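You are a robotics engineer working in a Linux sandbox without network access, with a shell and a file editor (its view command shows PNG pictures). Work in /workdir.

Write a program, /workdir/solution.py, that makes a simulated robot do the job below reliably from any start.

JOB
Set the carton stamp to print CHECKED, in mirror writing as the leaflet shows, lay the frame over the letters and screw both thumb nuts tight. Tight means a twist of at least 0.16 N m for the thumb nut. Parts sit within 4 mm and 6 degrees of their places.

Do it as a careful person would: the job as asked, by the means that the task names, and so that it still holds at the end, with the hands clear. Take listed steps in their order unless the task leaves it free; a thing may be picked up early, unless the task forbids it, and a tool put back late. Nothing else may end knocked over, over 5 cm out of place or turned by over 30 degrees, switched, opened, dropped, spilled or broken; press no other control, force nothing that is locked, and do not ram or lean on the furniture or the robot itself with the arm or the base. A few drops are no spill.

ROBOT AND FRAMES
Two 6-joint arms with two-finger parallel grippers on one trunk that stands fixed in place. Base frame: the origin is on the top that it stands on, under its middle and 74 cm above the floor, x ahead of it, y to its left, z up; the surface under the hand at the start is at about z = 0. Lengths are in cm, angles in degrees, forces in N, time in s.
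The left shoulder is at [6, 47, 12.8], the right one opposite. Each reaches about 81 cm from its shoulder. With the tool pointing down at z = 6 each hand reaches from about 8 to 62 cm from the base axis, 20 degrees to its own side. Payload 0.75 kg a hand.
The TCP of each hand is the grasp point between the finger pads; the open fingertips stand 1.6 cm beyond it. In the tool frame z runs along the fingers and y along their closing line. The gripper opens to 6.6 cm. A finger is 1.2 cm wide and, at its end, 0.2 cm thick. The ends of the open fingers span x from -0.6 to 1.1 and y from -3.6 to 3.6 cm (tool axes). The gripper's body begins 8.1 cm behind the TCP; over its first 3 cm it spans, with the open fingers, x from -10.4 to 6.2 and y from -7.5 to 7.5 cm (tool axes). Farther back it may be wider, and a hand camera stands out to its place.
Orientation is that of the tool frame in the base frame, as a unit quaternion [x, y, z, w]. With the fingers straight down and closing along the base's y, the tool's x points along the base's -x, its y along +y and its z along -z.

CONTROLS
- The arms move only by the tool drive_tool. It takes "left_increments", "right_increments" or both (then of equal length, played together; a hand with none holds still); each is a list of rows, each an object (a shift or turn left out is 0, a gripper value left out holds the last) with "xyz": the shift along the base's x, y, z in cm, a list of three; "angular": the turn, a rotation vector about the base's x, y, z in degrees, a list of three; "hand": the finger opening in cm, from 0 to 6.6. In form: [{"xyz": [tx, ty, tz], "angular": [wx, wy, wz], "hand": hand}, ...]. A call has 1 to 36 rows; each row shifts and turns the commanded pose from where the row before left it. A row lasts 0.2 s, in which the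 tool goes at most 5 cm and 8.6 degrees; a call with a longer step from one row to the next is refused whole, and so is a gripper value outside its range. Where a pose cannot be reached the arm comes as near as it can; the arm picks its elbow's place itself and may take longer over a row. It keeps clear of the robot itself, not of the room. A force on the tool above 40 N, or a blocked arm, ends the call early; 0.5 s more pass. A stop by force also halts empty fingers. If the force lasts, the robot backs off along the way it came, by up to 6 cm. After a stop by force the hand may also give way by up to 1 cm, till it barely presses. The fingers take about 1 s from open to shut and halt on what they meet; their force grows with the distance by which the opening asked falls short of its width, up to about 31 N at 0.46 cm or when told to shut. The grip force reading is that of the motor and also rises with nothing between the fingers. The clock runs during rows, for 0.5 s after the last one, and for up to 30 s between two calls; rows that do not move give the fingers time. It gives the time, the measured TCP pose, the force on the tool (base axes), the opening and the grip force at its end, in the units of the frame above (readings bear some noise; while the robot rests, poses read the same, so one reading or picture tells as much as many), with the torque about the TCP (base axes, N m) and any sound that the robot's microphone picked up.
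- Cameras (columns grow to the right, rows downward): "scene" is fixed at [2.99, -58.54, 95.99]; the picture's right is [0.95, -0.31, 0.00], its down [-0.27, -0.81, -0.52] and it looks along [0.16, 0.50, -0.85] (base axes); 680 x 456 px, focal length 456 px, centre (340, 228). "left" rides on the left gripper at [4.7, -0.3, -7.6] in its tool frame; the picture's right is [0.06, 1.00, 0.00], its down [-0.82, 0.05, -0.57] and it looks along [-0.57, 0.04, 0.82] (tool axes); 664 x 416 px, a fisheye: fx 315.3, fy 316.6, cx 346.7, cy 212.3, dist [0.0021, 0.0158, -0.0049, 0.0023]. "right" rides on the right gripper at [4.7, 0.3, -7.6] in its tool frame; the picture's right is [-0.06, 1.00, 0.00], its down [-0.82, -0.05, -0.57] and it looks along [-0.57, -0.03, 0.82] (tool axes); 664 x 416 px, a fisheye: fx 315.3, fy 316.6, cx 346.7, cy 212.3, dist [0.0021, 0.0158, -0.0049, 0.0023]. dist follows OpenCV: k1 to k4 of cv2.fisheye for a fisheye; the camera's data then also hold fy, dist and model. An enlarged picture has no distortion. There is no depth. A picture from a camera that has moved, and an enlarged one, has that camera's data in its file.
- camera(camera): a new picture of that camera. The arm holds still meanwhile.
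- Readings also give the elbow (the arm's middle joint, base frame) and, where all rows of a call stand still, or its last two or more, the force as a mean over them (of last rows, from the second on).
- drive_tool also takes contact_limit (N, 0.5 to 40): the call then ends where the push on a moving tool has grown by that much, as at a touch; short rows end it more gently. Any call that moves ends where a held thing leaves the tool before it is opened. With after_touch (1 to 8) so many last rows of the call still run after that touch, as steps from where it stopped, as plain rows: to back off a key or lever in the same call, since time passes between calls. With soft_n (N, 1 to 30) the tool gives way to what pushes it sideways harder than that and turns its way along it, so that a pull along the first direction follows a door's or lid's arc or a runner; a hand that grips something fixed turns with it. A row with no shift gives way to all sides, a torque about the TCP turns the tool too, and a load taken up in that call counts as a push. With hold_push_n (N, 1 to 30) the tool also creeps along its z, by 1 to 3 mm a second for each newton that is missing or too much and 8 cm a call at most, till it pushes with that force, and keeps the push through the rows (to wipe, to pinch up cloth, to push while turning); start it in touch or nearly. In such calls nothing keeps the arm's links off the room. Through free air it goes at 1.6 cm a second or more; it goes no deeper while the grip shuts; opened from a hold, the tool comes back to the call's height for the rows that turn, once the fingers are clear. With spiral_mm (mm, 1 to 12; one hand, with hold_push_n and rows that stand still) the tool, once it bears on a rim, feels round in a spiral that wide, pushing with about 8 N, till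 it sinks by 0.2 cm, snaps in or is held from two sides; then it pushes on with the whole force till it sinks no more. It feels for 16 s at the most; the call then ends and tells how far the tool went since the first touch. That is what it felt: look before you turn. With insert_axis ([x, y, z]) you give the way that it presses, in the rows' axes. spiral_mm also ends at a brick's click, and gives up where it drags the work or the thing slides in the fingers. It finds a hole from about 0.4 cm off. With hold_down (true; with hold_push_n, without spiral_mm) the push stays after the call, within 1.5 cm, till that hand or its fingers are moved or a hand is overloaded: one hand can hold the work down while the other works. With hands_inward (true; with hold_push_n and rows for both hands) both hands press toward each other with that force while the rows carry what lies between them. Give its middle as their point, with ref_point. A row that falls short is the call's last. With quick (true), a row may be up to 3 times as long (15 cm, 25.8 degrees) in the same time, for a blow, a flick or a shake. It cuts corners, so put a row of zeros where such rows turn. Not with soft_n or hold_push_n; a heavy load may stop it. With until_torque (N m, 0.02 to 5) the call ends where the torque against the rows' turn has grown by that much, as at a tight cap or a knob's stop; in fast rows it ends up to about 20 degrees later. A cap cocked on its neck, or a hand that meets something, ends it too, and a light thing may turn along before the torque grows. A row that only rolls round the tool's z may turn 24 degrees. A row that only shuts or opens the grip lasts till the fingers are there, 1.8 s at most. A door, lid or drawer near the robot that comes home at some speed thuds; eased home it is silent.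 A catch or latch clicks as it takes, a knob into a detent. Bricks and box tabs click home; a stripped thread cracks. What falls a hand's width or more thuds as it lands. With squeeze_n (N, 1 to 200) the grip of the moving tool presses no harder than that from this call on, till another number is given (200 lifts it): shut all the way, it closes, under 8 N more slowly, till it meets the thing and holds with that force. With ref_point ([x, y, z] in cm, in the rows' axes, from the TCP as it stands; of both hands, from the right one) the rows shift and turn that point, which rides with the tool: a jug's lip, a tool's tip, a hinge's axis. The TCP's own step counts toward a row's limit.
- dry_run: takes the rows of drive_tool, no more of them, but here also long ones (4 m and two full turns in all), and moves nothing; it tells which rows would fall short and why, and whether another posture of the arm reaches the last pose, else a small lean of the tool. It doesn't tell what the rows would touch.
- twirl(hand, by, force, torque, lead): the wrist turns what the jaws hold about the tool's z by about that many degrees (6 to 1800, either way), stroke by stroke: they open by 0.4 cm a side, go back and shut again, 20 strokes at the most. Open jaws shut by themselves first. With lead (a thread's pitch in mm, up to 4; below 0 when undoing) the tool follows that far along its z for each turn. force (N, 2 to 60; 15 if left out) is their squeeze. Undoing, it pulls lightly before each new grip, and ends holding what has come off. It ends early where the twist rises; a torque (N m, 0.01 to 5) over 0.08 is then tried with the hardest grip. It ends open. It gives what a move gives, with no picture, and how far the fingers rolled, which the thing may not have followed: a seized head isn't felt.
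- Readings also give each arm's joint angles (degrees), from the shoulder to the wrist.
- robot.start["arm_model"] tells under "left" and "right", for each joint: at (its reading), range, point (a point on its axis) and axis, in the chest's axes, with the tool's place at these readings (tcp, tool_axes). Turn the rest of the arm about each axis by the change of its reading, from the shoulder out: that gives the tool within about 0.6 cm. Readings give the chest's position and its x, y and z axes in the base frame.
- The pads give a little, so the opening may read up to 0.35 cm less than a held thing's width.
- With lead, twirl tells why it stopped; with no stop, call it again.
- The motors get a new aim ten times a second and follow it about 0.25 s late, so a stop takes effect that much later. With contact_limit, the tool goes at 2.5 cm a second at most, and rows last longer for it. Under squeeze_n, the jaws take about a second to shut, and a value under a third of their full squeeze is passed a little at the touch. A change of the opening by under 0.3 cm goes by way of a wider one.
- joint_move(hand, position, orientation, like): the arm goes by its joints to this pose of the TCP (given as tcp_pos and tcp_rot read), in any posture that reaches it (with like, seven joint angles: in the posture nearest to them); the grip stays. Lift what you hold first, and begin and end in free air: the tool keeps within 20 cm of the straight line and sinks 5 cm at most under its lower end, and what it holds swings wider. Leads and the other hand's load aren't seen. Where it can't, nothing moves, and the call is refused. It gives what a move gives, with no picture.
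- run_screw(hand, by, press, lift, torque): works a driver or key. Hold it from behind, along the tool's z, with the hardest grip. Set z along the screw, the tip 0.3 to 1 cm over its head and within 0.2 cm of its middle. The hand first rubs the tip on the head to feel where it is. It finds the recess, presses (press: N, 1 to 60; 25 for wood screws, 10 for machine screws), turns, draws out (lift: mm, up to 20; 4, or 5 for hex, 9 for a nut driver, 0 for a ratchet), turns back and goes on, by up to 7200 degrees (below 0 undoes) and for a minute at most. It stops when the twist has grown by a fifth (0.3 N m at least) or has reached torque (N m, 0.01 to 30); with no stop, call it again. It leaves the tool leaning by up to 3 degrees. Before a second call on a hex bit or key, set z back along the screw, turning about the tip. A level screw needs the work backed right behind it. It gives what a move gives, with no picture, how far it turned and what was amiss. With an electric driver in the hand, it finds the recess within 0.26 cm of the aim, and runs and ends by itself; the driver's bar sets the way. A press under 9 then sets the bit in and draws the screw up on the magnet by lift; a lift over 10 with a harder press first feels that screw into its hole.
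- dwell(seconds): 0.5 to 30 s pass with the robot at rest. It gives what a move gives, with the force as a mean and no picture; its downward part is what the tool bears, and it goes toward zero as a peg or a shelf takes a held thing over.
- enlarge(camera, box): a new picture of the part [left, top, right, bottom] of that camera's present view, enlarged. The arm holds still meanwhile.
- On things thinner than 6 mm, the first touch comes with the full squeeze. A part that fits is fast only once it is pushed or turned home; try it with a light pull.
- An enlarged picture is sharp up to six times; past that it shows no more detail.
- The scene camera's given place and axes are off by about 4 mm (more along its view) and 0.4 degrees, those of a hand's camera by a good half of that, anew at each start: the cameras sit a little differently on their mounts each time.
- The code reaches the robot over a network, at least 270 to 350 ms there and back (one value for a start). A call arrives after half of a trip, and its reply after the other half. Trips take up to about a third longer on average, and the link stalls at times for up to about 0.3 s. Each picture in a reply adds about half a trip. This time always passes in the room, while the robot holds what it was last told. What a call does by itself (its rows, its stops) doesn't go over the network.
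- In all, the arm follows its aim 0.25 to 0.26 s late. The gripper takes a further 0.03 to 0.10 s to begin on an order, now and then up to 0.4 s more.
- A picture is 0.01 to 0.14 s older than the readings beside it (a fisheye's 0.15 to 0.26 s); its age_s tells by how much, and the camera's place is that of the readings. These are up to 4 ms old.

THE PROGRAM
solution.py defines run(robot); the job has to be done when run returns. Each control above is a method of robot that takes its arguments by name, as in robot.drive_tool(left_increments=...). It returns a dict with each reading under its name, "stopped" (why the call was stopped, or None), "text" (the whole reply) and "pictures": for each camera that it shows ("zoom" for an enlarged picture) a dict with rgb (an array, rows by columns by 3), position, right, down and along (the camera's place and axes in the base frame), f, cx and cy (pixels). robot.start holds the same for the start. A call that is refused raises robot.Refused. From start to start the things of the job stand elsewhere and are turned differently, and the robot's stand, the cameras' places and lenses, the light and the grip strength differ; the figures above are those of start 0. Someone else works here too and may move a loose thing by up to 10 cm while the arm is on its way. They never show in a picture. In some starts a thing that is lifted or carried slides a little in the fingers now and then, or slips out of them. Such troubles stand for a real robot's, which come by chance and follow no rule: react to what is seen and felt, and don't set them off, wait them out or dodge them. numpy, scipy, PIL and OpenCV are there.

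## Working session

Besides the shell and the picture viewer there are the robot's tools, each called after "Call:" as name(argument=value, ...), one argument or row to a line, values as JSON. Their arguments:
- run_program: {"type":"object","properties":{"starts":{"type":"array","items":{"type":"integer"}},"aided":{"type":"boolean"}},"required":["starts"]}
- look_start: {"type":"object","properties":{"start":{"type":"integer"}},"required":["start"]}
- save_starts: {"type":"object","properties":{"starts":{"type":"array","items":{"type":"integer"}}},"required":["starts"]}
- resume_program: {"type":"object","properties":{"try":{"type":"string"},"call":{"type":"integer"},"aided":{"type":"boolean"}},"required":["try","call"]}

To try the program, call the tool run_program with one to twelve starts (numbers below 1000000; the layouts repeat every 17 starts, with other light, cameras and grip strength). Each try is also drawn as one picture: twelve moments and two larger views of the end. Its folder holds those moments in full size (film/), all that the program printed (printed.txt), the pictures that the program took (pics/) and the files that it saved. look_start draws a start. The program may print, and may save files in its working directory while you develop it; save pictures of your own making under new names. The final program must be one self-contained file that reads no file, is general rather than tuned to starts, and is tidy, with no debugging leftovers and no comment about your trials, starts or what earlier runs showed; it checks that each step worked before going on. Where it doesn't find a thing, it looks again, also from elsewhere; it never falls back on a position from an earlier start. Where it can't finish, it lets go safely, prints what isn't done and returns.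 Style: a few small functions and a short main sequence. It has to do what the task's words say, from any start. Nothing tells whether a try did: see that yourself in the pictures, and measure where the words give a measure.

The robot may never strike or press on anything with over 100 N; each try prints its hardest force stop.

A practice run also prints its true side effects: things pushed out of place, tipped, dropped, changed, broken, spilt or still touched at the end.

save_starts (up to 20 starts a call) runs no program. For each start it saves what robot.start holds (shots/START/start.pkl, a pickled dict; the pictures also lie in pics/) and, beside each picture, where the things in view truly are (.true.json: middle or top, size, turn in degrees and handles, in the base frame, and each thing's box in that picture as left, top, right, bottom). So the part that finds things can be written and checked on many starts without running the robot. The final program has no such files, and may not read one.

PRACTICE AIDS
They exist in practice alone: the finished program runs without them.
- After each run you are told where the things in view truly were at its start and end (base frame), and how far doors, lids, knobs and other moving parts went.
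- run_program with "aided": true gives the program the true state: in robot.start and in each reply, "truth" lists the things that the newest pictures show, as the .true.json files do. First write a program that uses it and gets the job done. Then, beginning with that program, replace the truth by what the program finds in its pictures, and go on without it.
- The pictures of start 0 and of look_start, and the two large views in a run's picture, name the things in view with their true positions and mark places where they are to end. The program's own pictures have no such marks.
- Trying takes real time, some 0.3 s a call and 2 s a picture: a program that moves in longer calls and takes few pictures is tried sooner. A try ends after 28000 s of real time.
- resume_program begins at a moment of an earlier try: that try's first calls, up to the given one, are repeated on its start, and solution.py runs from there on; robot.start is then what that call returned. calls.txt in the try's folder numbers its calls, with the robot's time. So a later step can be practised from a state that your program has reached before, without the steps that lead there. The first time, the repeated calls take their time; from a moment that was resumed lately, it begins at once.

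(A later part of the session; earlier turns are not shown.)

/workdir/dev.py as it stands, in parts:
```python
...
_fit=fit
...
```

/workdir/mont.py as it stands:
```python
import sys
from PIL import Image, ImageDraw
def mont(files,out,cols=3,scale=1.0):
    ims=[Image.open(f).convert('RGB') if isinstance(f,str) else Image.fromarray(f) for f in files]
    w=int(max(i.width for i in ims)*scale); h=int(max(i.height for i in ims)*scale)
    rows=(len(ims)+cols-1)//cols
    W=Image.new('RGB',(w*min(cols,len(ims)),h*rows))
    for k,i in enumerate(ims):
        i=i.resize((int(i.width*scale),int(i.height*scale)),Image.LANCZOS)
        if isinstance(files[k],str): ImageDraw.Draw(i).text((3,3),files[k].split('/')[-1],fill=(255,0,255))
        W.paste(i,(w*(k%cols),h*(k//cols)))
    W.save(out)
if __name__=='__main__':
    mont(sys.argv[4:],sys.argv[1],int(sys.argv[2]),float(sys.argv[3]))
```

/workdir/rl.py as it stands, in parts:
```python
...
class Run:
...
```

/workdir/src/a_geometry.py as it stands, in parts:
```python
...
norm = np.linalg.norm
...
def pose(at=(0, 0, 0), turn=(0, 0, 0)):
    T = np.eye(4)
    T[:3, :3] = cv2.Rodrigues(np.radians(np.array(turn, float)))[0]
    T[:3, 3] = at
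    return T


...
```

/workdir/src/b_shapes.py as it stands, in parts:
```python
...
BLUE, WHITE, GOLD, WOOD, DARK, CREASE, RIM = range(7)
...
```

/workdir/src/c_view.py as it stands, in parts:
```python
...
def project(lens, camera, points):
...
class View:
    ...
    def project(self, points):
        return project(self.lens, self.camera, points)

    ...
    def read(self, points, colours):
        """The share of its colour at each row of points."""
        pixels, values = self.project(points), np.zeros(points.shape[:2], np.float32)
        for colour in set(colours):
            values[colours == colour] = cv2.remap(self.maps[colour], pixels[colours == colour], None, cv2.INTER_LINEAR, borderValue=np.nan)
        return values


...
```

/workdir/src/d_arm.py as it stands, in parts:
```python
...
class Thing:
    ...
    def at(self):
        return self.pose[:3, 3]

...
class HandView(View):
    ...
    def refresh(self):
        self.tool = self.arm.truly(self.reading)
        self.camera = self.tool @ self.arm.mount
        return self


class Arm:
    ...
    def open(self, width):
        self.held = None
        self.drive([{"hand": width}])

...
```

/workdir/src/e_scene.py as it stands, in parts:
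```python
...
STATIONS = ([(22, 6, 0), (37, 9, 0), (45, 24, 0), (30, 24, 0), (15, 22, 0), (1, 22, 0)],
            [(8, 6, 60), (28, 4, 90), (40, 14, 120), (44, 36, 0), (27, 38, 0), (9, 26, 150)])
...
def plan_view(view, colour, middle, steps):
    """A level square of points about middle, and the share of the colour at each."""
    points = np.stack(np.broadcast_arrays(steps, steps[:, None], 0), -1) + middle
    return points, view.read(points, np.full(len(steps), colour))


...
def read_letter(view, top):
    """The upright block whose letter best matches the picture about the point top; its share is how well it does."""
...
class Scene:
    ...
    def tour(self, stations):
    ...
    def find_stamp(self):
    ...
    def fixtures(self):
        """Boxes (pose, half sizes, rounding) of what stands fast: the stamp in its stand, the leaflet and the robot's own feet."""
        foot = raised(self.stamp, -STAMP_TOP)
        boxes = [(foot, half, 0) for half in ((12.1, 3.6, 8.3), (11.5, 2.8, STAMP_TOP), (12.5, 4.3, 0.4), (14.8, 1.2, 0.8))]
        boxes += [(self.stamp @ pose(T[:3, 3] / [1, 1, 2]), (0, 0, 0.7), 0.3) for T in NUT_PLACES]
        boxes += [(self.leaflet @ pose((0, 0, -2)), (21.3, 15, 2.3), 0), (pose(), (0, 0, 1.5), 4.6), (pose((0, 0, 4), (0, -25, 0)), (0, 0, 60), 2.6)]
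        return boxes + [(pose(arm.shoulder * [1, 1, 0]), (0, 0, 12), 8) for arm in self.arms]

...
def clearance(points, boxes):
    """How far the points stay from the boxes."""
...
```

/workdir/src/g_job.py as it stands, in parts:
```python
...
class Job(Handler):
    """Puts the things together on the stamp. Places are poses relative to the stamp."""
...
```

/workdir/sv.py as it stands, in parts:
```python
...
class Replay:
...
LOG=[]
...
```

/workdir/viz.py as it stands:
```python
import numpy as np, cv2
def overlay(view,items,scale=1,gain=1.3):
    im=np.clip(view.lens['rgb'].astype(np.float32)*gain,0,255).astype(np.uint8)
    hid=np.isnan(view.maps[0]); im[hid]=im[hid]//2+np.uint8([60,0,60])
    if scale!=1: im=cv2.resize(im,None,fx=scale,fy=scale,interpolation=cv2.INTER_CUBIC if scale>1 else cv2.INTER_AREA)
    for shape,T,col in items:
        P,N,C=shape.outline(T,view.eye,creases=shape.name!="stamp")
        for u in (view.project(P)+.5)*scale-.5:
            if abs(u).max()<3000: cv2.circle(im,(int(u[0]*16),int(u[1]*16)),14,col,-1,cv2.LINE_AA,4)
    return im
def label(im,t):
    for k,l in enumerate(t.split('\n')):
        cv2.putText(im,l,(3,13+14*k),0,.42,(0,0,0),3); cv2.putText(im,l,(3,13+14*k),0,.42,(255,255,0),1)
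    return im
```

```bash
cd /workdir && cat src/g_job.py
```

```text
# ------------------------------------------------------------------ handling

TORQUE, THREAD_PITCH = 0.24, 0.1


class Handler(Scene):
    """Finds loose things and gets them into a hand."""

    def find(self, shape, place):
        """The handiest thing of this shape, or else a block that may turn out to be one."""
        for stations in (*STATIONS[::-1], None):
            things = [thing for thing in self.loose if thing.shape is shape] or self.doubtful(shape)
            plans = [Planner(self, thing, place).pick(thing.pose) for thing in things]
            if any(plans):
                return things[np.argmin([plan.total - 20 * (thing.at[2] > 8) if plan else np.inf for thing, plan in zip(things, plans)])]
            if stations:
                self.loose = [thing for thing in self.loose if thing not in things]
                self.survey(stations)
        raise Trouble(f"no {shape.name} is to be seen within reach")

    def doubtful(self, shape):
        """Blocks whose letter is unread, or was read from afar and is one too many."""
        count = collections.Counter(thing.shape.name for thing in self.loose + self.placed)
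        return [thing for thing in self.loose if shape in TYPE and thing.shape.name in BLOCKS
                and (thing.shape is UNREAD or not thing.sure and count[thing.shape.name] > max(1, WORD.count(thing.shape.name)))]

    def measure_held(self, arm, view):
        """See how the thing lies in the fingers; it may have slid or turned there."""
        shape, expected = arm.held.shape, view.tool @ arm.grip
        doubt = spread(0.08, 0.08, 0.2, 2, 2, 2) if shape is NUT else spread(0.3, 0.3, 0.3, 5, 5, 5)
        found = fit(view, shape, expected, expected, doubt, 0.5)
        if found.share < (0.6 if shape.name in BLOCKS else 0.8):
            poses = [view.tool @ pose((0, 0, 1.25 + slide), (0, turn, 0)) @ pose((0, 0, -1.25)) @ arm.grip for slide, turn in grid((0, 0.5), range(-40, 41, 4))]
            fits = [fit(view, shape, T, T, doubt, 0.5) for _, T in search([view], shape, poses, 0.8, 0.1)[:3]]
            found = max(found, *fits, key=lambda f: f.share - 0.08 * (f is not found))
        if found.share < 0.35:
            raise Trouble(f"the {shape.name} does not lie in the fingers as it should")
        arm.grip = inv(view.tool) @ found.pose

    def approach(self, thing, place):
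        """Bring a hand to where it can see the thing well and go straight in; gives the plan for that."""
        plan = Planner(self, thing, place).pick(thing.pose)
        for _ in range(3):
            if not plan:
                break
            arm = self.use(plan.arm)
            arm.open(plan.grip.opening)
            arm.travel(backed(thing.pose @ plan.grip.hand, LOOK_BACK), settle=0.8)
            self.inspect(arm, thing)
            planner = Planner(self, thing, place)
            cost = planner.cost(plan, thing.pose)
            better = planner.pick(thing.pose, cost - 1.5)
            if cost < np.inf and not better:
                return plan
            plan = better
        raise Trouble(f"the {thing.shape.name} is out of reach")

    def pick(self, thing, plan):
        arm, hand = plan.arm, plan.grip.hand
        arm.move(backed(thing.pose @ hand, 2.8), 0.15)
        self.inspect(arm, thing)
        arm.move(thing.pose @ hand, 0.1)
        arm.close()
        if arm.opening < 1.0:
            raise Trouble(f"the fingers have missed the {thing.shape.name}")
        if thing.shape is FRAME and self.frame_rest is None:
            self.frame_rest = thing.pose
        self.loose.remove(thing)
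        arm.held, arm.grip = thing, inv(arm.tool) @ thing.pose
        arm.grip[1, 3] = 0
        arm.glide(raised(arm.reading, 4), step=1.5)
        self.measure_held(arm, arm.look(apply(arm.tool @ arm.grip, 1.4 * thing.shape.corners)))

    def set_down(self, arm, place):
        thing, opening = arm.held, min(arm.opening + 1.6, 6.6)
        while True:
            rest = Planner(self, thing, place).rest(arm, opening)
            if not rest:
                raise Trouble(f"there is no room to set the {thing.shape.name} down")
            arm.travel(raised(rest[0], 10) @ inv(arm.grip), settle=0)
            view = arm.look()
            view.hide(apply(view.tool @ arm.grip, 1.3 * thing.shape.corners))
            if thing.shape is FRAME or bare([view], rest[1][:3, 3] * [1, 1, 0], 1):
                break
            self.taken.append((rest[1], (0, 0, 0), 2))
        arm.move(raised(rest[0], 1.2) @ inv(arm.grip), 0.3)
        arm.press(2, 14)
        thing.pose, thing.sure = rest[1].copy(), False
        thing.pose[:2, 3] = (arm.tool @ arm.grip)[:2, 3]
        self.loose.append(thing)
        arm.open(opening)
        arm.glide(backed(arm.reading, 5), step=2)

    def fetch(self, shape, place):
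        """Get such a thing into a hand that can put it into its place."""
        for _ in range(6):
            thing = self.find(shape, place)
            plan = self.approach(thing, place)
            if thing.shape in (shape, UNREAD):
                self.pick(thing, plan)
                if plan.direct and thing.shape is shape:
                    return plan.arm
                self.set_down(plan.arm, place)
        raise Trouble(f"no good grip on the {shape.name}")

    def recover(self, place):
        """Free the hand after a mishap, and look for what may have fallen or been moved."""
        arm, at = self.busy, self.busy.tool[:3, 3]
        if arm.held:
            return self.set_down(arm, place)
        arm.open(max(arm.opening, 4.2))
        arm.glide(arm.leaned(backed(arm.reading, 4)), step=2)
        self.look_around(at * [1, 1, 0])


class Job(Handler):
    """Puts the things together on the stamp. Places are poses relative to the stamp."""

    def anchor(self, view):
        for reach in (1.0, 2.0):
            if self.sight_stamp(view, reach):
                return
            self.alignment.loosen(view.arm)
        raise Trouble("the stamp is not seen where it should be")

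    def observe(self, arm):
        """Measure the held thing and the stamp in one picture; gives the thing's pose on the stamp."""
        shape = arm.held.shape
        view = arm.look(apply(arm.tool, grid((-13 if shape is FRAME else -6, 4), (-3.3, 3.3), [2.5])))
        view.screen = self.landmark, self.stamp
        self.measure_held(arm, view)
        view.screen = None
        for part in shape.parts:
            view.hide(apply(view.tool @ arm.grip, part))
        self.anchor(view)
        return inv(self.stamp) @ arm.tool @ arm.grip

    def hand_at(self, arm, place):
        tool = self.stamp @ place @ inv(arm.grip)
        if arm.strain(tool) == np.inf or norm(tipping(tool[:3, 2], -UP)) > (30 if arm.held.shape is FRAME else 18):
            raise Trouble(f"the {arm.held.shape.name} has turned too far in the fingers")
        return tool

    def line_up(self, arm, place):
        for _ in range(4):
            arm.move(self.hand_at(arm, place), 0.09)
            miss = gap(self.observe(arm), place)
            if norm(miss[:2]) < 0.12 and norm(miss[3:5]) < 1.5 and abs(miss[5]) < (0.45 if arm.held.shape is FRAME else 1.5):
                break

    def bring(self, shape, place, rim, aside=0.0, seated=0.2):
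        """Fetch a thing and lower it past the rim, at that height over its place, till it is no higher than seated."""
        arm = self.fetch(shape, place)
        places = equivalents(shape, place)
        place = places[easiest(arm, inv(arm.grip), [self.stamp @ T for T in places])[1]]
        clear = pose((0.7 * (aside > 0), 0, 0)) @ place
        arm.travel(self.hand_at(arm, raised(clear, 3.8)))
        self.observe(arm)
        arm.move(self.hand_at(arm, raised(clear, rim + 1.0)), 0.3)
        for attempt in range(5):
            self.line_up(arm, pose((aside, 0, rim + 0.3)) @ place)
            for options in [{}] + [{"spiral_mm": 3}] * (attempt > 1 or shape is NUT):
                arm.press(4, 12, **options)
                if self.observe(arm)[2, 3] < place[2, 3] + seated:
                    return arm, place
        raise Trouble(f"the {shape.name} does not go into its place")

    def let_go(self, arm, opening, rise):
        thing = arm.held
        thing.pose = inv(self.stamp) @ arm.tool @ arm.grip
        arm.open(opening)
        arm.glide(raised(arm.reading, rise), step=2)
        return thing

    def check(self, arm, thing, place, limits):
        """Measure a thing on the stamp. If it is further from its place than the limits, it counts as loose again."""
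        shape, expected = thing.shape, self.stamp @ place
        view = arm.look(apply(expected, grid((-12, 12) if shape is FRAME else (-4.5, 4.5), (-3.5, 3.5), [0])))
        own = HandView(arm, view.lens)
        self.placed = [other for other in self.placed if other is not thing]
        for part in shape.parts:
            view.hide(apply(self.stamp @ thing.pose, part))
        self.anchor(view)
        own.refresh().screen = self.landmark, self.stamp
        doubt = spread(0.1, 0.1, 0.5, 2, 2, 2) if shape is NUT else spread(0.4, 0.3, 0.3, 3, 3, 3)
        found = max((fit(own, shape, self.stamp @ T, self.stamp @ place, doubt, 0.5) for T in (place, thing.pose)), key=lambda f: f.share)
        thing.pose = inv(self.stamp) @ found.pose
        if found.share < 0.5 or (abs(gap(place, thing.pose)) > limits).any():
            self.loose += [Thing(shape, found.pose)] * int(found.share >= 0.5)
            raise Trouble(f"the {shape.name} does not sit in its place")
        self.placed.append(thing)

    def set_letter(self, shape, place):
        room = CHANNEL_END - place[0, 3] - shape.half[0]
        arm, place = self.bring(shape, place, CHANNEL_DEPTH, aside=min(0.6, room / 2))
        for _ in range(3 * int(room > 1)):
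            arm.press(3, 14, -self.stamp[:3, 0])
            if self.observe(arm)[0, 3] < place[0, 3] + 0.15:
                break
        self.check(arm, self.let_go(arm, 5.0, 5), place, (0.6, 0.25, 0.3, 5, 5, 5))

    def lay_frame(self, shape, place):
        arm, place = self.bring(shape, place, 1.8, seated=0.8)
        self.check(arm, self.let_go(arm, 6.6, 8), place, (0.35, 0.25, 0.3, 4, 1.5, 2))

    def screw_nut(self, shape, place):
        nut = next((thing for thing in self.placed if thing.shape is NUT and norm(thing.at - place[:3, 3]) < 3), None)
        if not nut:
            nut = self.let_go(self.bring(shape, place, 1.1, seated=0.83)[0], 3.8, 2)
        arm, seated = self.busy, False
        hands = [pose(turn=(0, 0, yaw)) @ POINT_DOWN @ pose((0, 0, -1.45)) for yaw in range(0, 360, 5)]
        for _ in range(16):
            hand = min(hands, key=lambda hand: abs(arm.posture(arm.as_read(self.stamp @ place @ hand))[2] - (60 if seated else 145)))
            arm.open(3.8)
            arm.travel(self.stamp @ pose(nut.at + UP * 0.5) @ hand, settle=0.3, level=True)
            self.check(arm, nut, place, (0.3, 0.3, 0.9, 8, 8, 180))
            arm.move(self.stamp @ pose(nut.at) @ hand, 0.1)
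            if not seated:
                arm.close(12)
                seated = bool(arm.roll(288, 8, THREAD_PITCH, until_torque=0.08))
            elif nut.at[2] > place[2, 3] + 0.25 or not self.tighten(arm):
                seated = False
            else:
                arm.open(3.8)
                return arm.glide(raised(arm.reading, 4))
        raise Trouble("the nut does not get tight")

    def tighten(self, arm):
        """Turn on in small steps with the full grip; tells whether the twist has reached TORQUE."""
        arm.close()
        slack = arm.twist
        for _ in range(25):
            arm.roll(4, 2)
            if min(arm.twist, arm.twist - slack) > TORQUE:
                return True
        return False

    def persist(self, step, shape, place):
        """Try a step again and again, freeing the hand after each mishap."""
        for attempt in range(8):
            try:
                if attempt:
                    self.recover(place)
                step(shape, place)
                return True
            except (Trouble, self.robot.Refused) as trouble:
                print(f"At the {shape.name}: {trouble}.")
        return False

    def retire(self):
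        """Set down what is still held and take the hand out of the way."""
        for action in (lambda: self.busy.held and self.set_down(self.busy, pose()), lambda: self.busy.open(4.0), lambda: self.use(None)):
            with contextlib.suppress(Trouble, self.robot.Refused):
                action()


def run(robot):
    job = Job(robot)
    steps = [(job.set_letter, block, place) for block, place in zip(TYPE, LETTER_PLACES)]
    steps += [(job.lay_frame, FRAME, FRAME_PLACE)] + [(job.screw_nut, NUT, place) for place in NUT_PLACES]
    with contextlib.suppress(Trouble, robot.Refused):
        if any(job.survey(stations) for stations in STATIONS):
            while steps and job.persist(*steps[0]):
                steps.pop(0)
    job.retire()
    print("Not done: " + ", ".join(shape.name for _, shape, _ in steps) if steps else "Done.")
```

```bash
cd /workdir && cat dev.py build.py ed.py sv.py sv.sh rl.py tr.sh vw.py truth.py; ls runs | tr '\n' ' '; nproc
```

```text
# ==================================================================== development logging
import pickle, time, traceback, os
exec(VIZ)
class Tap:
    def __init__(s, robot):
        s._r=robot; s.start=robot.start; s.Refused=robot.Refused; s.log=[]; s.t=0; s.npic=0
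    def __getattr__(s, name):
        def call(**kw):
            r=getattr(s._r,name)(**kw); s.t=r.get('time_s',s.t)
            q=dict(r)
            if r.get('pictures'):
                q['pictures']={k:dict(p,rgb=cv2.imencode('.png',p['rgb'],[cv2.IMWRITE_PNG_COMPRESSION,1])[1]) for k,p in r['pictures'].items()}; s.npic+=1
            s.log.append((name,kw,q)); s.last=r
            if r.get('stopped'): say('STOPPED',name,r['stopped'])
            odd=[l for l in r.get('text','').split('\n') if 'sound' in l or 'heard' in l or 'crack' in l]
            if odd: say('SOUND',odd)
            if len(s.log)%40==0: open('trace.txt','w').write('\n'.join(LINES)+'\n')
            return r
        return call
TAP=None; LINES=[]
def say(*a):
    LINES.append('%4d %6.1f '%(len(TAP.log),TAP.t)+' '.join(('%.2f'%x if isinstance(x,(float,np.floating)) else str(x)) for x in a))
np.set_printoptions(precision=2,suppress=True,linewidth=200)
def brief(T): return '(%.2f %.2f %.2f y%.1f t%.1f)'%(*T[:3,3],heading(T[:3,0]),np.degrees(np.arccos(np.clip(T[2,2],-1,1))))
def show(x):
    if isinstance(x,Thing): return x.shape.name+brief(x.pose)
    if isinstance(x,Arm): return x.side
    if isinstance(x,Pick): return 'Pick(%.2f %s hand%s %s)'%(x.total,x.arm.side,brief(x.grip.hand),x.direct)
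    if isinstance(x,Shape): return x.name
    if isinstance(x,Fit): return '%s%s sh%.2f bl%.2f seen%.2f'%(x.shape.name,brief(x.pose),x.share,x.blue,x.seen)
    if isinstance(x,np.ndarray): return brief(x) if x.shape==(4,4) else str(x) if x.size<9 else '[..]'
    if isinstance(x,(list,tuple)): return '['+' '.join(show(y) for y in x[:7])+']'
    if isinstance(x,(View,Scene,Alignment)) or type(x).__name__ in ('Job','dict_values'): return ''
    return '%.2f'%x if isinstance(x,(float,np.floating)) else str(x)
def trace(owner,name,enter=False,extra=None):
    f=owner[name] if isinstance(owner,dict) else getattr(owner,name)
    def g(*a,**k):
        args=' '.join(show(x) for x in a); n=len(TAP.log)
        if enter: say('>',name,args)
        try: r=f(*a,**k)
        except Trouble as e:
            say('!',name,e); raise
        say('<' if enter else ' ',name,'' if enter else args,'=',show(r),extra(a,r,len(TAP.log)-n) if extra else ''); return r
    if isinstance(owner,dict): owner[name]=g
    else: setattr(owner,name,g)
FITS=[]
_fit=fit
def fit(view,shape,start,expected,doubt,reach):
    r=_fit(view,shape,start,expected,doubt,reach)
    if not hasattr(view,'n'): view.n=len(TAP.log)
    FITS.append((view.n,shape.name,view.camera,r.pose,r.share,r.blue,r.seen,start,expected,doubt,reach,getattr(getattr(view,'arm',None),'tone',None),np.packbits(np.isnan(view.maps[0])) if not FITS or FITS[-1][0]!=view.n or FITS[-1][1]!=shape.name else None,(len(shape.prisms)-1,shape.prisms[0][0]==BLUE) if shape.name=='stamp' else None))
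    view.lastfit=r
    return r
_hv=HandView.__init__
def _hv2(s,*a): s.n=len(TAP.log); _hv(s,*a)
HandView.__init__=_hv2
trace(Arm,'move',extra=lambda a,r,n:'n%d miss %s F %s'%(n,gap(a[0].tool,a[1]),TAP.last.get(a[0].side+'_contact_force')))
trace(Alignment,'measure',extra=lambda a,r,n:'#%d sh%.2f e %s'%(a[1].n,a[1].lastfit.share,a[0].error(a[1].arm,a[1].reading)))
trace(globals(),'recognise',extra=lambda a,r,n:'#%d'%a[0].n)
trace(Arm,'press',extra=lambda a,r,n:'tool %s F %s | %s'%(brief(a[0].tool),TAP.last.get(a[0].side+'_contact_force'),' '.join(l for l in TAP.last['text'].split('\n') if not l.startswith(('left','right','time_s','chest')))))
trace(Arm,'roll',extra=lambda a,r,n:'tool %s j6 %.0f w %.2f twist %.2f F %s'%(brief(a[0].tool),TAP.last[a[0].side+'_joint angles'][6],a[0].opening,a[0].twist,TAP.last[a[0].side+'_contact_force']))
#extra=lambda a,r,n:'tool %s w %.2f %s'%(brief(a[0].tool),a[0].opening,' '.join(l for l in TAP.last['text'].split('\n') if not l.startswith(('left','right','time_s','chest','stopped')))))
trace(Job,'check',extra=lambda a,r,n:'#%d sh%.2f miss %s'%(len(TAP.log),FITS[-1][4],gap(a[3],a[2].pose)))
trace(Arm,'close',extra=lambda a,r,n:'w %.2f'%a[0].opening)
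trace(Scene,'inspect',extra=lambda a,r,n:'#%d'%len(TAP.log)); trace(Scene,'survey',extra=lambda a,r,n:' '.join(show(t) for t in a[0].loose)+' stamp'+brief(a[0].stamp)+' leaflet'+brief(a[0].leaflet))
trace(Job,'measure_held',extra=lambda a,r,n:'#%d sh%.2f grip %s'%(a[2].n,a[2].lastfit.share,gap(POINT_DOWN if a[1].grip[0,0]<0 else pose(turn=(180,0,0)),a[1].grip)))
trace(Job,'observe',extra=lambda a,r,n:str(gap(np.eye(4),r)))
if 'Job' in globals():
    for n in TRACED:
        if hasattr(Job,n): trace(Job,n,True)
        elif n in globals(): trace(globals(),n,True)
_run=globals().get('experiment') or run
def run(robot):
    global TAP
    TAP=Tap(robot); t=time.time(); c=time.process_time()
    try: _run(TAP)
    except Exception: say(traceback.format_exc()); print(traceback.format_exc()[-1500:])
    finally:
        open('trace.txt','w').write('\n'.join(LINES)+'\n')
        pickle.dump((robot.start,TAP.log,FITS),open('log.pkl','wb'))
        print('calls %d pics %d sim %.0f real %.0f cpu %.0f troubles %d'%(len(TAP.log),TAP.npic,TAP.t,time.time()-t,time.process_time()-c,sum('! set_letter' in l or '! lay_frame' in l or '! screw_nut' in l for l in LINES)))
import sys,glob
src=''.join(open(f).read() for f in sorted(glob.glob('/workdir/src/[a-y]_*.py'))).rstrip()+'\n'
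if sys.argv[1:]!=['final']:
    ex=open(sys.argv[1]).read() if sys.argv[1:] else ''
    src+='\n\n'+ex+'\nVIZ=""\nTRACED='+open('/workdir/traced.txt').read()+open('/workdir/dev.py').read()
open('/workdir/solution.py','w').write(src); compile(src,'s','exec'); print(len(src.splitlines()),'lines')
def sub(path,*pairs):
    p='/workdir/src/'+path; s=open(p).read()
    for a,b in zip(pairs[::2],pairs[1::2]):
        assert s.count(a)==1,(path,s.count(a),a[:70]); s=s.replace(a,b)
    open(p,'w').write(s)
from rl import *
from truth import truth
class Replay:
    Refused=KeyError
    def __init__(s,r): s.r=r; s.start=r.start; s.cams=[n+1 for n,e in enumerate(r.log[:27]) if e[0]=='camera']; s.k=0
    def drive_tool(s,**k): return s.r.last(s.cams[min(s.k,len(s.cams)-1)])
    def camera(s,camera): s.k+=1; return {'pictures':{camera:s.r.picture(s.cams[s.k-1])}}
def surveyed(d):
    r=Run(d); job=Job(Replay(r)); job.survey(STATIONS[0]); return job
def name(t): 
    n=t['name']; return n[7].upper() if n.startswith('letter') else 'nut' if 'nut' in n else 'frame' if n=='type frame' else None
import lib
LOG=[]
def logged(f):
    def g(v,at):
        r=f(v,at); LOG.append((at,r)); return r
    return g
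lib.KINDS=[(p,logged(f),l) for p,f,l in lib.KINDS]
if __name__=='__main__':
  for d in sys.argv[1:]:
    s=int(d.split('start')[1])%17; t0=time.process_time(); LOG.clear(); job=surveyed(d); t1=time.process_time(); T=[t for t in truth(s) if name(t)]; out=[]
    for th in job.loose:
        t=min(T,key=lambda t:norm(th.at[:2]-t['centre'][:2]),default=None)
        if t is None or norm(th.at[:2]-t['centre'][:2])>2: out.append('EXTRA %s%s'%(th.shape.name,th.at.round())); continue
        T.remove(t)
        if name(t)!=th.shape.name: out.append('%s as %s'%(name(t),th.shape.name))
    out+=['MISS %s%s'%(name(t),t['centre']) for t in T]
    for at,f in LOG:
        if f:
            t=min([t for t in truth(s) if name(t)],key=lambda t:norm(f.pose[:2,3]-t['centre'][:2]))
            print('STAT',f.shape.name,'none' if norm(f.pose[:2,3]-t['centre'][:2])>2 else 'ok' if name(t)==f.shape.name or t['tilt']>45 and f.shape is UNREAD else 'wrong','%.2f %.2f'%(f.share,f.seen),s,at.round(),file=sys.stderr)
    job.placed=[Thing(b,P) for b,P in zip(TYPE,LETTER_PLACES)]; cs=[]
    for th in job.loose:
        if th.shape.name=='A': continue
        p=Planner(job,th,FRAME_PLACE if th.shape is FRAME else NUT_PLACES[0] if th.shape is NUT else LETTER_PLACES[3]).pick(th.pose)
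        cs.append('%s%s'%(th.shape.name,'%.0f'%p.total if p else 'NONE%s'%th.at.round()))
    print(s,'%.0fs'%(t1-t0),'; '.join(out),'|',' '.join(cs),flush=True)
(python3 sv.py runs/008* > o1.txt 2>e1.txt & python3 sv.py runs/012* > o2.txt 2>e2.txt; wait); cut -d'|' -f1 o1.txt o2.txt; grep -h NONE o1.txt o2.txt; grep -v STAT e1.txt e2.txt | tail
python3 - <<'F'
import numpy as np,collections
D=collections.defaultdict(list)
for l in open('e1.txt').readlines()+open('e2.txt').readlines():
    w=l.split()
    if w[0]=='STAT' and float(w[4])>.7: D['L' if w[1] in 'DEKCHA' else w[1],w[2]].append(float(w[3]))
for k in sorted(D): print(k,len(D[k]),np.percentile(D[k],[0,5,25,50,90,100]).round(2))
F
from lib import *
class Run:
    def __init__(s,d):
        s.d=d; s.start,s.log,s.fits=pickle.load(open(d+'/log.pkl','rb'))
    def picture(s,n):
        p=dict(list(s.log[n-1][2]['pictures'].values())[0]); p['rgb']=cv2.imdecode(p['rgb'],1); return p
    def view(s,n,name=None):
        f=[f for f in s.fits if f[0]==n and f[12] is not None and name in (None,f[1])][0]
        v=View(s.picture(n),f[2],f[11]); v.maps[:,np.unpackbits(f[12])[:v.maps[0].size].reshape(v.maps[0].shape)>0]=np.nan
        return v,f
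    def last(s,n):
        return next(q for _,_,q in s.log[n-1::-1] if 'right_grip_width' in q)
#!/bin/bash
# tr.sh rundir from to [grep -v pattern]
awk -v a=${2:-0} -v b=${3:-99999} '$1>=a && $1<=b' $1/trace.txt | sed 's/\[0.01 0.01 0.01 0.01 0.01 0.01\]//; s/  */ /g; s/\[3 3 3 0.30 0.30 30\]//; s/measure \([a-zA-Z?]*\) ([^)]*) ([^)]*)/measure \1/' | grep -v -E "${4:-NOTHING}" | cut -c1-${5:-240}
# vw.py rundir cols scale call call ... : pictures with the fits made on them
from lib import *
start,log,FITS=pickle.load(open(sys.argv[1]+'/log.pkl','rb'))
SH={**BLOCKS,'nut':NUT,'frame':FRAME,'stamp':stamp_shape(),'word':stamp_shape(7)}
def picture(n):
    p=dict(list(log[n-1][2]['pictures'].values())[0]); p['rgb']=cv2.imdecode(p['rgb'],1); return p
ims=[]; sc=float(sys.argv[3])
for a in sys.argv[4:]:
    n=int(a.rstrip('r')); p=picture(n); fs=[f for f in FITS if f[0]==n]
    im=np.clip(p['rgb']*1.25,0,255).astype(np.uint8); im=cv2.resize(im,None,fx=sc,fy=sc,interpolation=cv2.INTER_AREA); t=str(n)
    for f in ([] if a.endswith('r') else fs[-6:]):
        P,N,C=(stamp_shape(*f[13]) if len(f)>13 and f[13] else SH[f[1]]).outline(f[3],f[2][:3,3],creases=f[1]!='stamp')
        for u in (project(p,f[2],P)+.5)*sc-.5:
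            if abs(u).max()<3000: cv2.circle(im,(int(u[0]*16),int(u[1]*16)),12,(255,0,0) if f[1] not in('stamp','word') else (0,255,0),-1,cv2.LINE_AA,4)
        t+=' %s %.2f/%.2f'%(f[1],f[4],f[5])
    ims.append(label(im,t))
mont(ims,'/workdir/v/a.png',int(sys.argv[2]))
import json,glob
def truth(s):
    T=[]
    for f in sorted(glob.glob(f'/workdir/shots/{s}/pics/*.true.json')):
        for t in json.load(open(f))['things']:
            if not any(u['name']==t['name'] and u['centre']==t['centre'] for u in T): T.append(t)
    return T
if __name__=='__main__':
    for s in range(17):
        print(s,' '.join(f"{t['name'].replace('letter ','').replace(' block','').replace('type ','').replace('thumb ','').replace('carton ','').replace('stamp l','l').replace('frame r','r')}({t['centre'][0]:.0f},{t['centre'][1]:.0f},{t['yaw']:.0f}{'T' if t['centre'][2]==1.7 else ''}{' tilt%d'%t['tilt'] if t['tilt'] else ''})" for t in truth(s) if 'rest' not in t['name']))
002_start10 003_start10 004_start10 005_start10 005_start13 006_start2 007_start10 007_start12 007_start6 008_start0 008_start11 008_start12 008_start13 008_start16 008_start3 008_start4 008_start5 008_start8 009_start10 010_start10 010_start6 011_start10 011_start2 011_start6 012_start10 012_start14 012_start16 012_start2 012_start6 012_start9 013_start6 2
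```

```bash
cd /workdir && grep -h STAT e1.txt e2.txt | grep none | awk '$4>0.68 && $5>0.7' | head -50; cat lib.py; cat traced.txt
```

```text
STAT A none 0.73 1.00 0 [ 4. -4.  3.]
STAT C none 0.75 1.00 11 [ 30. -13.   3.]
STAT C none 0.70 1.00 11 [ 28. -13.   3.]
STAT C none 0.70 1.00 11 [30. 13.  3.]
STAT A none 0.71 1.00 11 [ 5. -4.  3.]
STAT A none 0.69 1.00 13 [ 4. -5.  3.]
STAT E none 0.76 1.00 16 [ 4. -5.  3.]
STAT C none 0.71 1.00 3 [19.  3.  3.]
STAT A none 0.73 1.00 3 [ 4. -5.  3.]
STAT C none 0.69 1.00 4 [19. 14.  3.]
STAT C none 0.80 1.00 4 [ 20. -12.   3.]
STAT C none 0.71 1.00 4 [ 18. -12.   3.]
STAT A none 0.73 1.00 4 [ 5. -3.  3.]
STAT D none 0.69 1.00 5 [ 26. -23.   3.]
STAT C none 0.69 1.00 5 [ 23. -23.   3.]
STAT C none 0.74 1.00 5 [25.  4.  3.]
STAT C none 0.70 1.00 8 [ 24. -22.   3.]
STAT D none 0.69 1.00 10 [ 30. -23.   3.]
STAT C none 0.72 1.00 14 [30.  4.  3.]
STAT A none 0.74 1.00 14 [ 4. -4.  3.]
STAT A none 0.77 1.00 16 [ 4. -5.  3.]
STAT C none 0.71 1.00 2 [29.  4.  3.]
STAT A none 0.73 1.00 2 [ 4. -5.  3.]
STAT C none 0.72 1.00 6 [29. -2.  3.]
STAT D none 0.72 1.00 6 [30. -1.  3.]
STAT A none 0.71 1.00 9 [ 4. -4.  3.]
import glob
SRC=''.join(open(f).read() for f in sorted(glob.glob('/workdir/src/[a-y]_*.py')))
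exec(compile(SRC,'solution','exec'))
import pickle,time,json,sys
from viz import *
from mont import mont
def tool(r,h):
    T=pose(r[h+'_tcp_pos']); T[:3,:3]=Rotation.from_quat(r[h+'_tcp_rot']).as_matrix(); return T
np.set_printoptions(precision=2,suppress=True,linewidth=170)
["find","approach","pick","set_down","set_letter","lay_frame","screw_nut","look_around","recover"]
```

```bash
cd /workdir && python3 - <<'F'
s=open('sv.py').read()
s=s.replace("""        r=f(v,at); LOG.append((at,r)); return r""","""        r=f(v,at); LOG.append((at,r,LAST[-1].share if LAST else 0)); return r""")
s=s.replace("LOG=[]\n","LOG=[]; LAST=[]\n_fit=lib.fit\ndef fit2(*a):\n    r=_fit(*a); LAST[:]=[r]; return r\nlib.fit=fit2\n")
s=s.replace("for at,f in LOG:","for at,f,es in LOG:").replace("s,at.round(),file","s,'%.2f %.2f %.2f'%(es,f.blue,clearance(f.pose[None,:3,3],job.fixtures())),at.round(),file")
open('sv.py','w').write(s)
F
time bash sv.sh
```

```text
0 33s EXTRA A[ 3. -4.  1.] 
11 35s EXTRA C[ 30. -13.   1.]; MISS K[41.8, 46.8, 1.3] 
12 33s  
13 33s  
16 37s EXTRA E[ 4. -5.  1.] 
3 34s EXTRA A[ 4. -5.  1.]; MISS nut[-1.3, -31.6, 0.6] 
4 36s EXTRA C[ 20. -13.   1.]; EXTRA A[ 4. -4.  1.] 
5 32s EXTRA C[26.  5.  1.] 
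8 31s E as ? 
10 35s  
14 37s EXTRA C[30.  4.  1.]; EXTRA A[ 4. -4.  1.] 
16 36s EXTRA A[ 4. -5.  1.] 
2 37s EXTRA A[ 3. -6.  1.]; EXTRA ?[-11.  56.   2.] 
6 36s EXTRA C[30. -2.  1.] 
9 37s  
11 35s EXTRA C[ 30. -13.   1.]; MISS K[41.8, 46.8, 1.3] | C0 D0 C5 E8 H1 CNONE[ 30. -13.   1.] E0 nut1 nut2 frame1
4 36s EXTRA C[ 20. -13.   1.]; EXTRA A[ 4. -4.  1.] | C0 D0 E0 C1 H6 K3 E5 CNONE[ 20. -13.   1.] nut0 nut2 frame0
14 37s EXTRA C[30.  4.  1.]; EXTRA A[ 4. -4.  1.] | C5 K8 E5 H5 E5 D5 C5 CNONE[30.  4.  1.] nut0 nut2 frame0
('?', 'none') 2 [0.32 0.34 0.4  0.48 0.61 0.64]
('?', 'ok') 3 [0.45 0.46 0.48 0.52 0.59 0.61]
('?', 'wrong') 4 [0.43 0.43 0.44 0.44 0.5  0.52]
('L', 'none') 76 [0.42 0.51 0.61 0.66 0.73 0.8 ]
('L', 'ok') 298 [0.57 0.78 0.86 0.89 0.94 0.97]
('L', 'wrong') 9 [0.63 0.63 0.64 0.78 0.9  0.9 ]
('frame', 'none') 4 [0.56 0.57 0.59 0.6  0.62 0.62]
('frame', 'ok') 28 [0.73 0.81 0.94 0.95 0.97 0.98]
('nut', 'ok') 70 [0.75 0.79 0.84 0.89 0.94 0.96]
real	6m26.925s
user	10m52.695s
sys	0m6.893s
```

```bash
cd /workdir && python3 - <<'F'
import numpy as np,collections
D=collections.defaultdict(list)
for l in open('e1.txt').readlines()+open('e2.txt').readlines():
    w=l.split()
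    if w[0]=='STAT' and float(w[4])>.7 and w[1] in 'DEKCHA': D[w[2]].append([float(w[k]) for k in (3,6,7,8)])
np.set_printoptions(precision=2,suppress=True)
for k in D: print(k,len(D[k])); print(np.percentile(D[k],[0,2,5,25,50,90,100],axis=0).T)
print(np.array([r for r in D['none'] if r[0]>0.68])); print(np.array(D['wrong']))
F
```

```text
ok 298
[[ 0.57  0.72  0.78  0.86  0.89  0.94  0.97]
 [ 0.38  0.46  0.49  0.58  0.64  0.84  0.95]
 [ 0.34  0.54  0.61  0.79  0.86  0.92  0.93]
 [ 1.99  3.39  3.85  6.59  8.48 19.69 26.94]]
wrong 9
[[ 0.63  0.63  0.63  0.64  0.78  0.9   0.9 ]
 [ 0.3   0.31  0.32  0.37  0.52  0.69  0.7 ]
 [ 0.28  0.29  0.3   0.44  0.64  0.89  0.89]
 [ 4.22  4.43  4.75  6.12  7.8  13.66 13.9 ]]
none 76
[[ 0.42  0.46  0.51  0.61  0.66  0.73  0.8 ]
 [ 0.06  0.12  0.19  0.29  0.4   0.49  0.62]
 [ 0.08  0.14  0.2   0.3   0.39  0.62  0.78]
 [ 0.    0.    0.44  0.52  0.62  1.98 15.15]]
[[0.73 0.43 0.39 0.79]
 [0.75 0.4  0.72 0.51]
 [0.7  0.31 0.56 0.55]
 [0.7  0.49 0.68 0.53]
 [0.71 0.37 0.16 1.38]
 [0.69 0.41 0.22 1.88]
 [0.76 0.47 0.21 1.75]
 [0.71 0.49 0.6  0.49]
 [0.73 0.44 0.37 1.49]
 [0.69 0.41 0.57 0.52]
 [0.8  0.45 0.76 0.52]
 [0.71 0.37 0.63 0.53]
 [0.73 0.34 0.15 1.14]
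 [0.69 0.42 0.56 0.55]
 [0.69 0.58 0.54 0.63]
 [0.74 0.46 0.53 0.62]
 [0.7  0.32 0.38 0.45]
 [0.69 0.36 0.41 0.57]
 [0.72 0.58 0.78 0.47]
 [0.74 0.38 0.26 1.32]
 [0.77 0.43 0.24 1.8 ]
 [0.71 0.45 0.62 0.46]
 [0.73 0.41 0.34 2.05]
 [0.72 0.57 0.57 0.51]
 [0.72 0.62 0.78 0.52]
 [0.71 0.39 0.31 1.29]]
[[ 0.9   0.69  0.89  4.22]
 [ 0.9   0.52  0.89  7.8 ]
 [ 0.64  0.44  0.44 13.6 ]
 [ 0.78  0.57  0.64 12.54]
 [ 0.63  0.36  0.32  6.12]
 [ 0.63  0.3   0.28  5.55]
 [ 0.89  0.7   0.89  6.78]
 [ 0.65  0.37  0.44 13.9 ]
 [ 0.89  0.68  0.89 11.37]]
```

```bash
cd /workdir && grep -h STAT e1.txt e2.txt | grep wrong; python3 truth.py | sed -n '3p;7p;9p;10p;12p'
```

```text
STAT K wrong 0.55 0.50 0 0.28 0.35 10.76 [38. 13.  3.]
STAT C wrong 0.88 0.70 0 0.60 0.87 4.24 [ 9. -2.  3.]
STAT C wrong 0.90 1.00 0 0.69 0.89 4.22 [ 9. -1.  3.]
STAT C wrong 0.90 1.00 11 0.52 0.89 7.80 [45. 28.  3.]
STAT ? wrong 0.44 1.00 11 0.44 0.00 26.62 [41. 46.  2.]
STAT ? wrong 0.52 0.97 11 0.42 0.00 27.23 [41. 46.  2.]
STAT C wrong 0.69 0.58 13 0.73 0.84 8.54 [35. 17.  3.]
STAT A wrong 0.58 0.41 13 0.30 0.35 4.95 [8. 6. 3.]
STAT K wrong 0.52 0.31 16 0.69 0.57 18.74 [23. 24.  3.]
STAT E wrong 0.64 0.75 16 0.44 0.44 13.60 [ 27. -41.   3.]
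STAT A wrong 0.78 1.00 4 0.57 0.64 12.54 [20. 28.  3.]
STAT C wrong 0.63 0.88 5 0.36 0.32 6.12 [31. 11.  3.]
STAT C wrong 0.63 0.72 5 0.30 0.28 5.55 [8. 6. 3.]
STAT C wrong 0.62 0.45 5 0.55 0.77 6.77 [ 9. -6.  3.]
STAT C wrong 0.89 1.00 5 0.70 0.89 6.78 [10. -6.  3.]
STAT ? wrong 0.44 1.00 8 0.44 0.00 4.13 [ 17. -11.   2.]
STAT ? wrong 0.43 1.00 10 0.43 0.00 11.15 [ 15. -12.   2.]
STAT K wrong 0.72 0.33 16 0.69 0.66 4.00 [34.  7.  3.]
STAT C wrong 0.42 0.29 16 0.30 0.17 18.85 [23. 24.  3.]
STAT K wrong 0.46 0.47 16 0.55 0.14 11.79 [ 8. 14.  3.]
STAT E wrong 0.65 0.77 16 0.37 0.44 13.90 [ 27. -40.   3.]
STAT A wrong 0.51 0.23 2 0.59 0.00 13.62 [23. 16.  3.]
STAT K wrong 0.64 0.43 6 0.39 0.30 10.68 [36. 10.  3.]
STAT C wrong 0.89 1.00 9 0.68 0.89 11.37 [47. 14.  3.]
2 d(11,28,-92) e(37,25,25T) k(41,-0,70) c(46,28,174) e(16,-2,-72) h(22,17,12) c(37,16,95T) frame(41,-39,-72) nut(11,-18,169) nut(39,-6,-78) stamp(30,-10,-90) tray(34,19,-91) a(37,11,-93T) leaflet(62,-8,-99)
6 d(18,3,-86) e(45,-6,-93) k(31,28,-77T) c(49,9,-53) e(39,-6,-49) h(22,23,118) c(41,-16,-25) frame(39,-47,-127) nut(21,-18,72) nut(39,-23,-89) stamp(30,-15,-90) a(35,10,-91T) tray(32,18,-89) leaflet(61,-17,-95)
8 d(40,7,-37) e(15,34,166) k(9,12,100) c(46,27,-123) e(18,-4,16 tilt90) h(38,-1,-111) c(8,26,53) frame(27,-38,-55) nut(16,-12,-173) nut(33,-10,-14) stamp(25,-10,-90) a(31,12,-92T) tray(28,20,-90) leaflet(58,-11,-100)
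9 d(48,14,-114) e(17,-16,-91) k(32,15,84T) c(44,-2,162) e(20,6,17) h(33,35,-149) c(10,31,-148) frame(42,-31,-103) nut(23,-38,6) nut(21,-28,-44) stamp(30,-10,-90) tray(33,19,-90) a(36,11,-92T) leaflet(62,-16,-83)
11 d(45,28,-98) e(38,2,-79) k(42,47,117) c(45,19,-41) e(32,45,108) h(42,13,18) c(15,9,70) frame(37,-32,-60) nut(17,-38,98) nut(45,-16,176) tray(33,30,-90) a(36,22,-92T)
```

```bash
cd /workdir && cat > t18.py <<'F'
from sv import *
ims=[]
for d,at in (('runs/012_start9',(47.5,14,2.7)),('runs/008_start11',(45,28,2.7)),('runs/008_start5',(10,-6,2.7)),('runs/008_start0',(9,-1,2.7))):
    r=Run(d); job=Job(Replay(r)); job.views=job.tour(STATIONS[0]); job.find_stamp()
    at=np.array(at,float)
    for v in sorted(job.views,key=lambda v:norm(v.refresh().eye-at))[:4]:
        u=v.project(at); c=cv2.getRectSubPix(v.lens['rgb'],(50,50),(float(u[0]),float(u[1])))
        P,b=plan_view(v,BLUE,at,np.arange(-26,27)/10); f=read_letter(v,at)
        im=np.concatenate([cv2.resize(c,(200,200),interpolation=cv2.INTER_CUBIC),cv2.cvtColor(cv2.resize(np.uint8(np.nan_to_num(b)*255),(200,200)),cv2.COLOR_GRAY2RGB)],1)
        ims.append(label(im,'%s %.2f'%(f.shape.name,f.share)))
mont(ims,'/workdir/v/a.png',4)
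F
python3 t18.py
```

```text
(no output)
```

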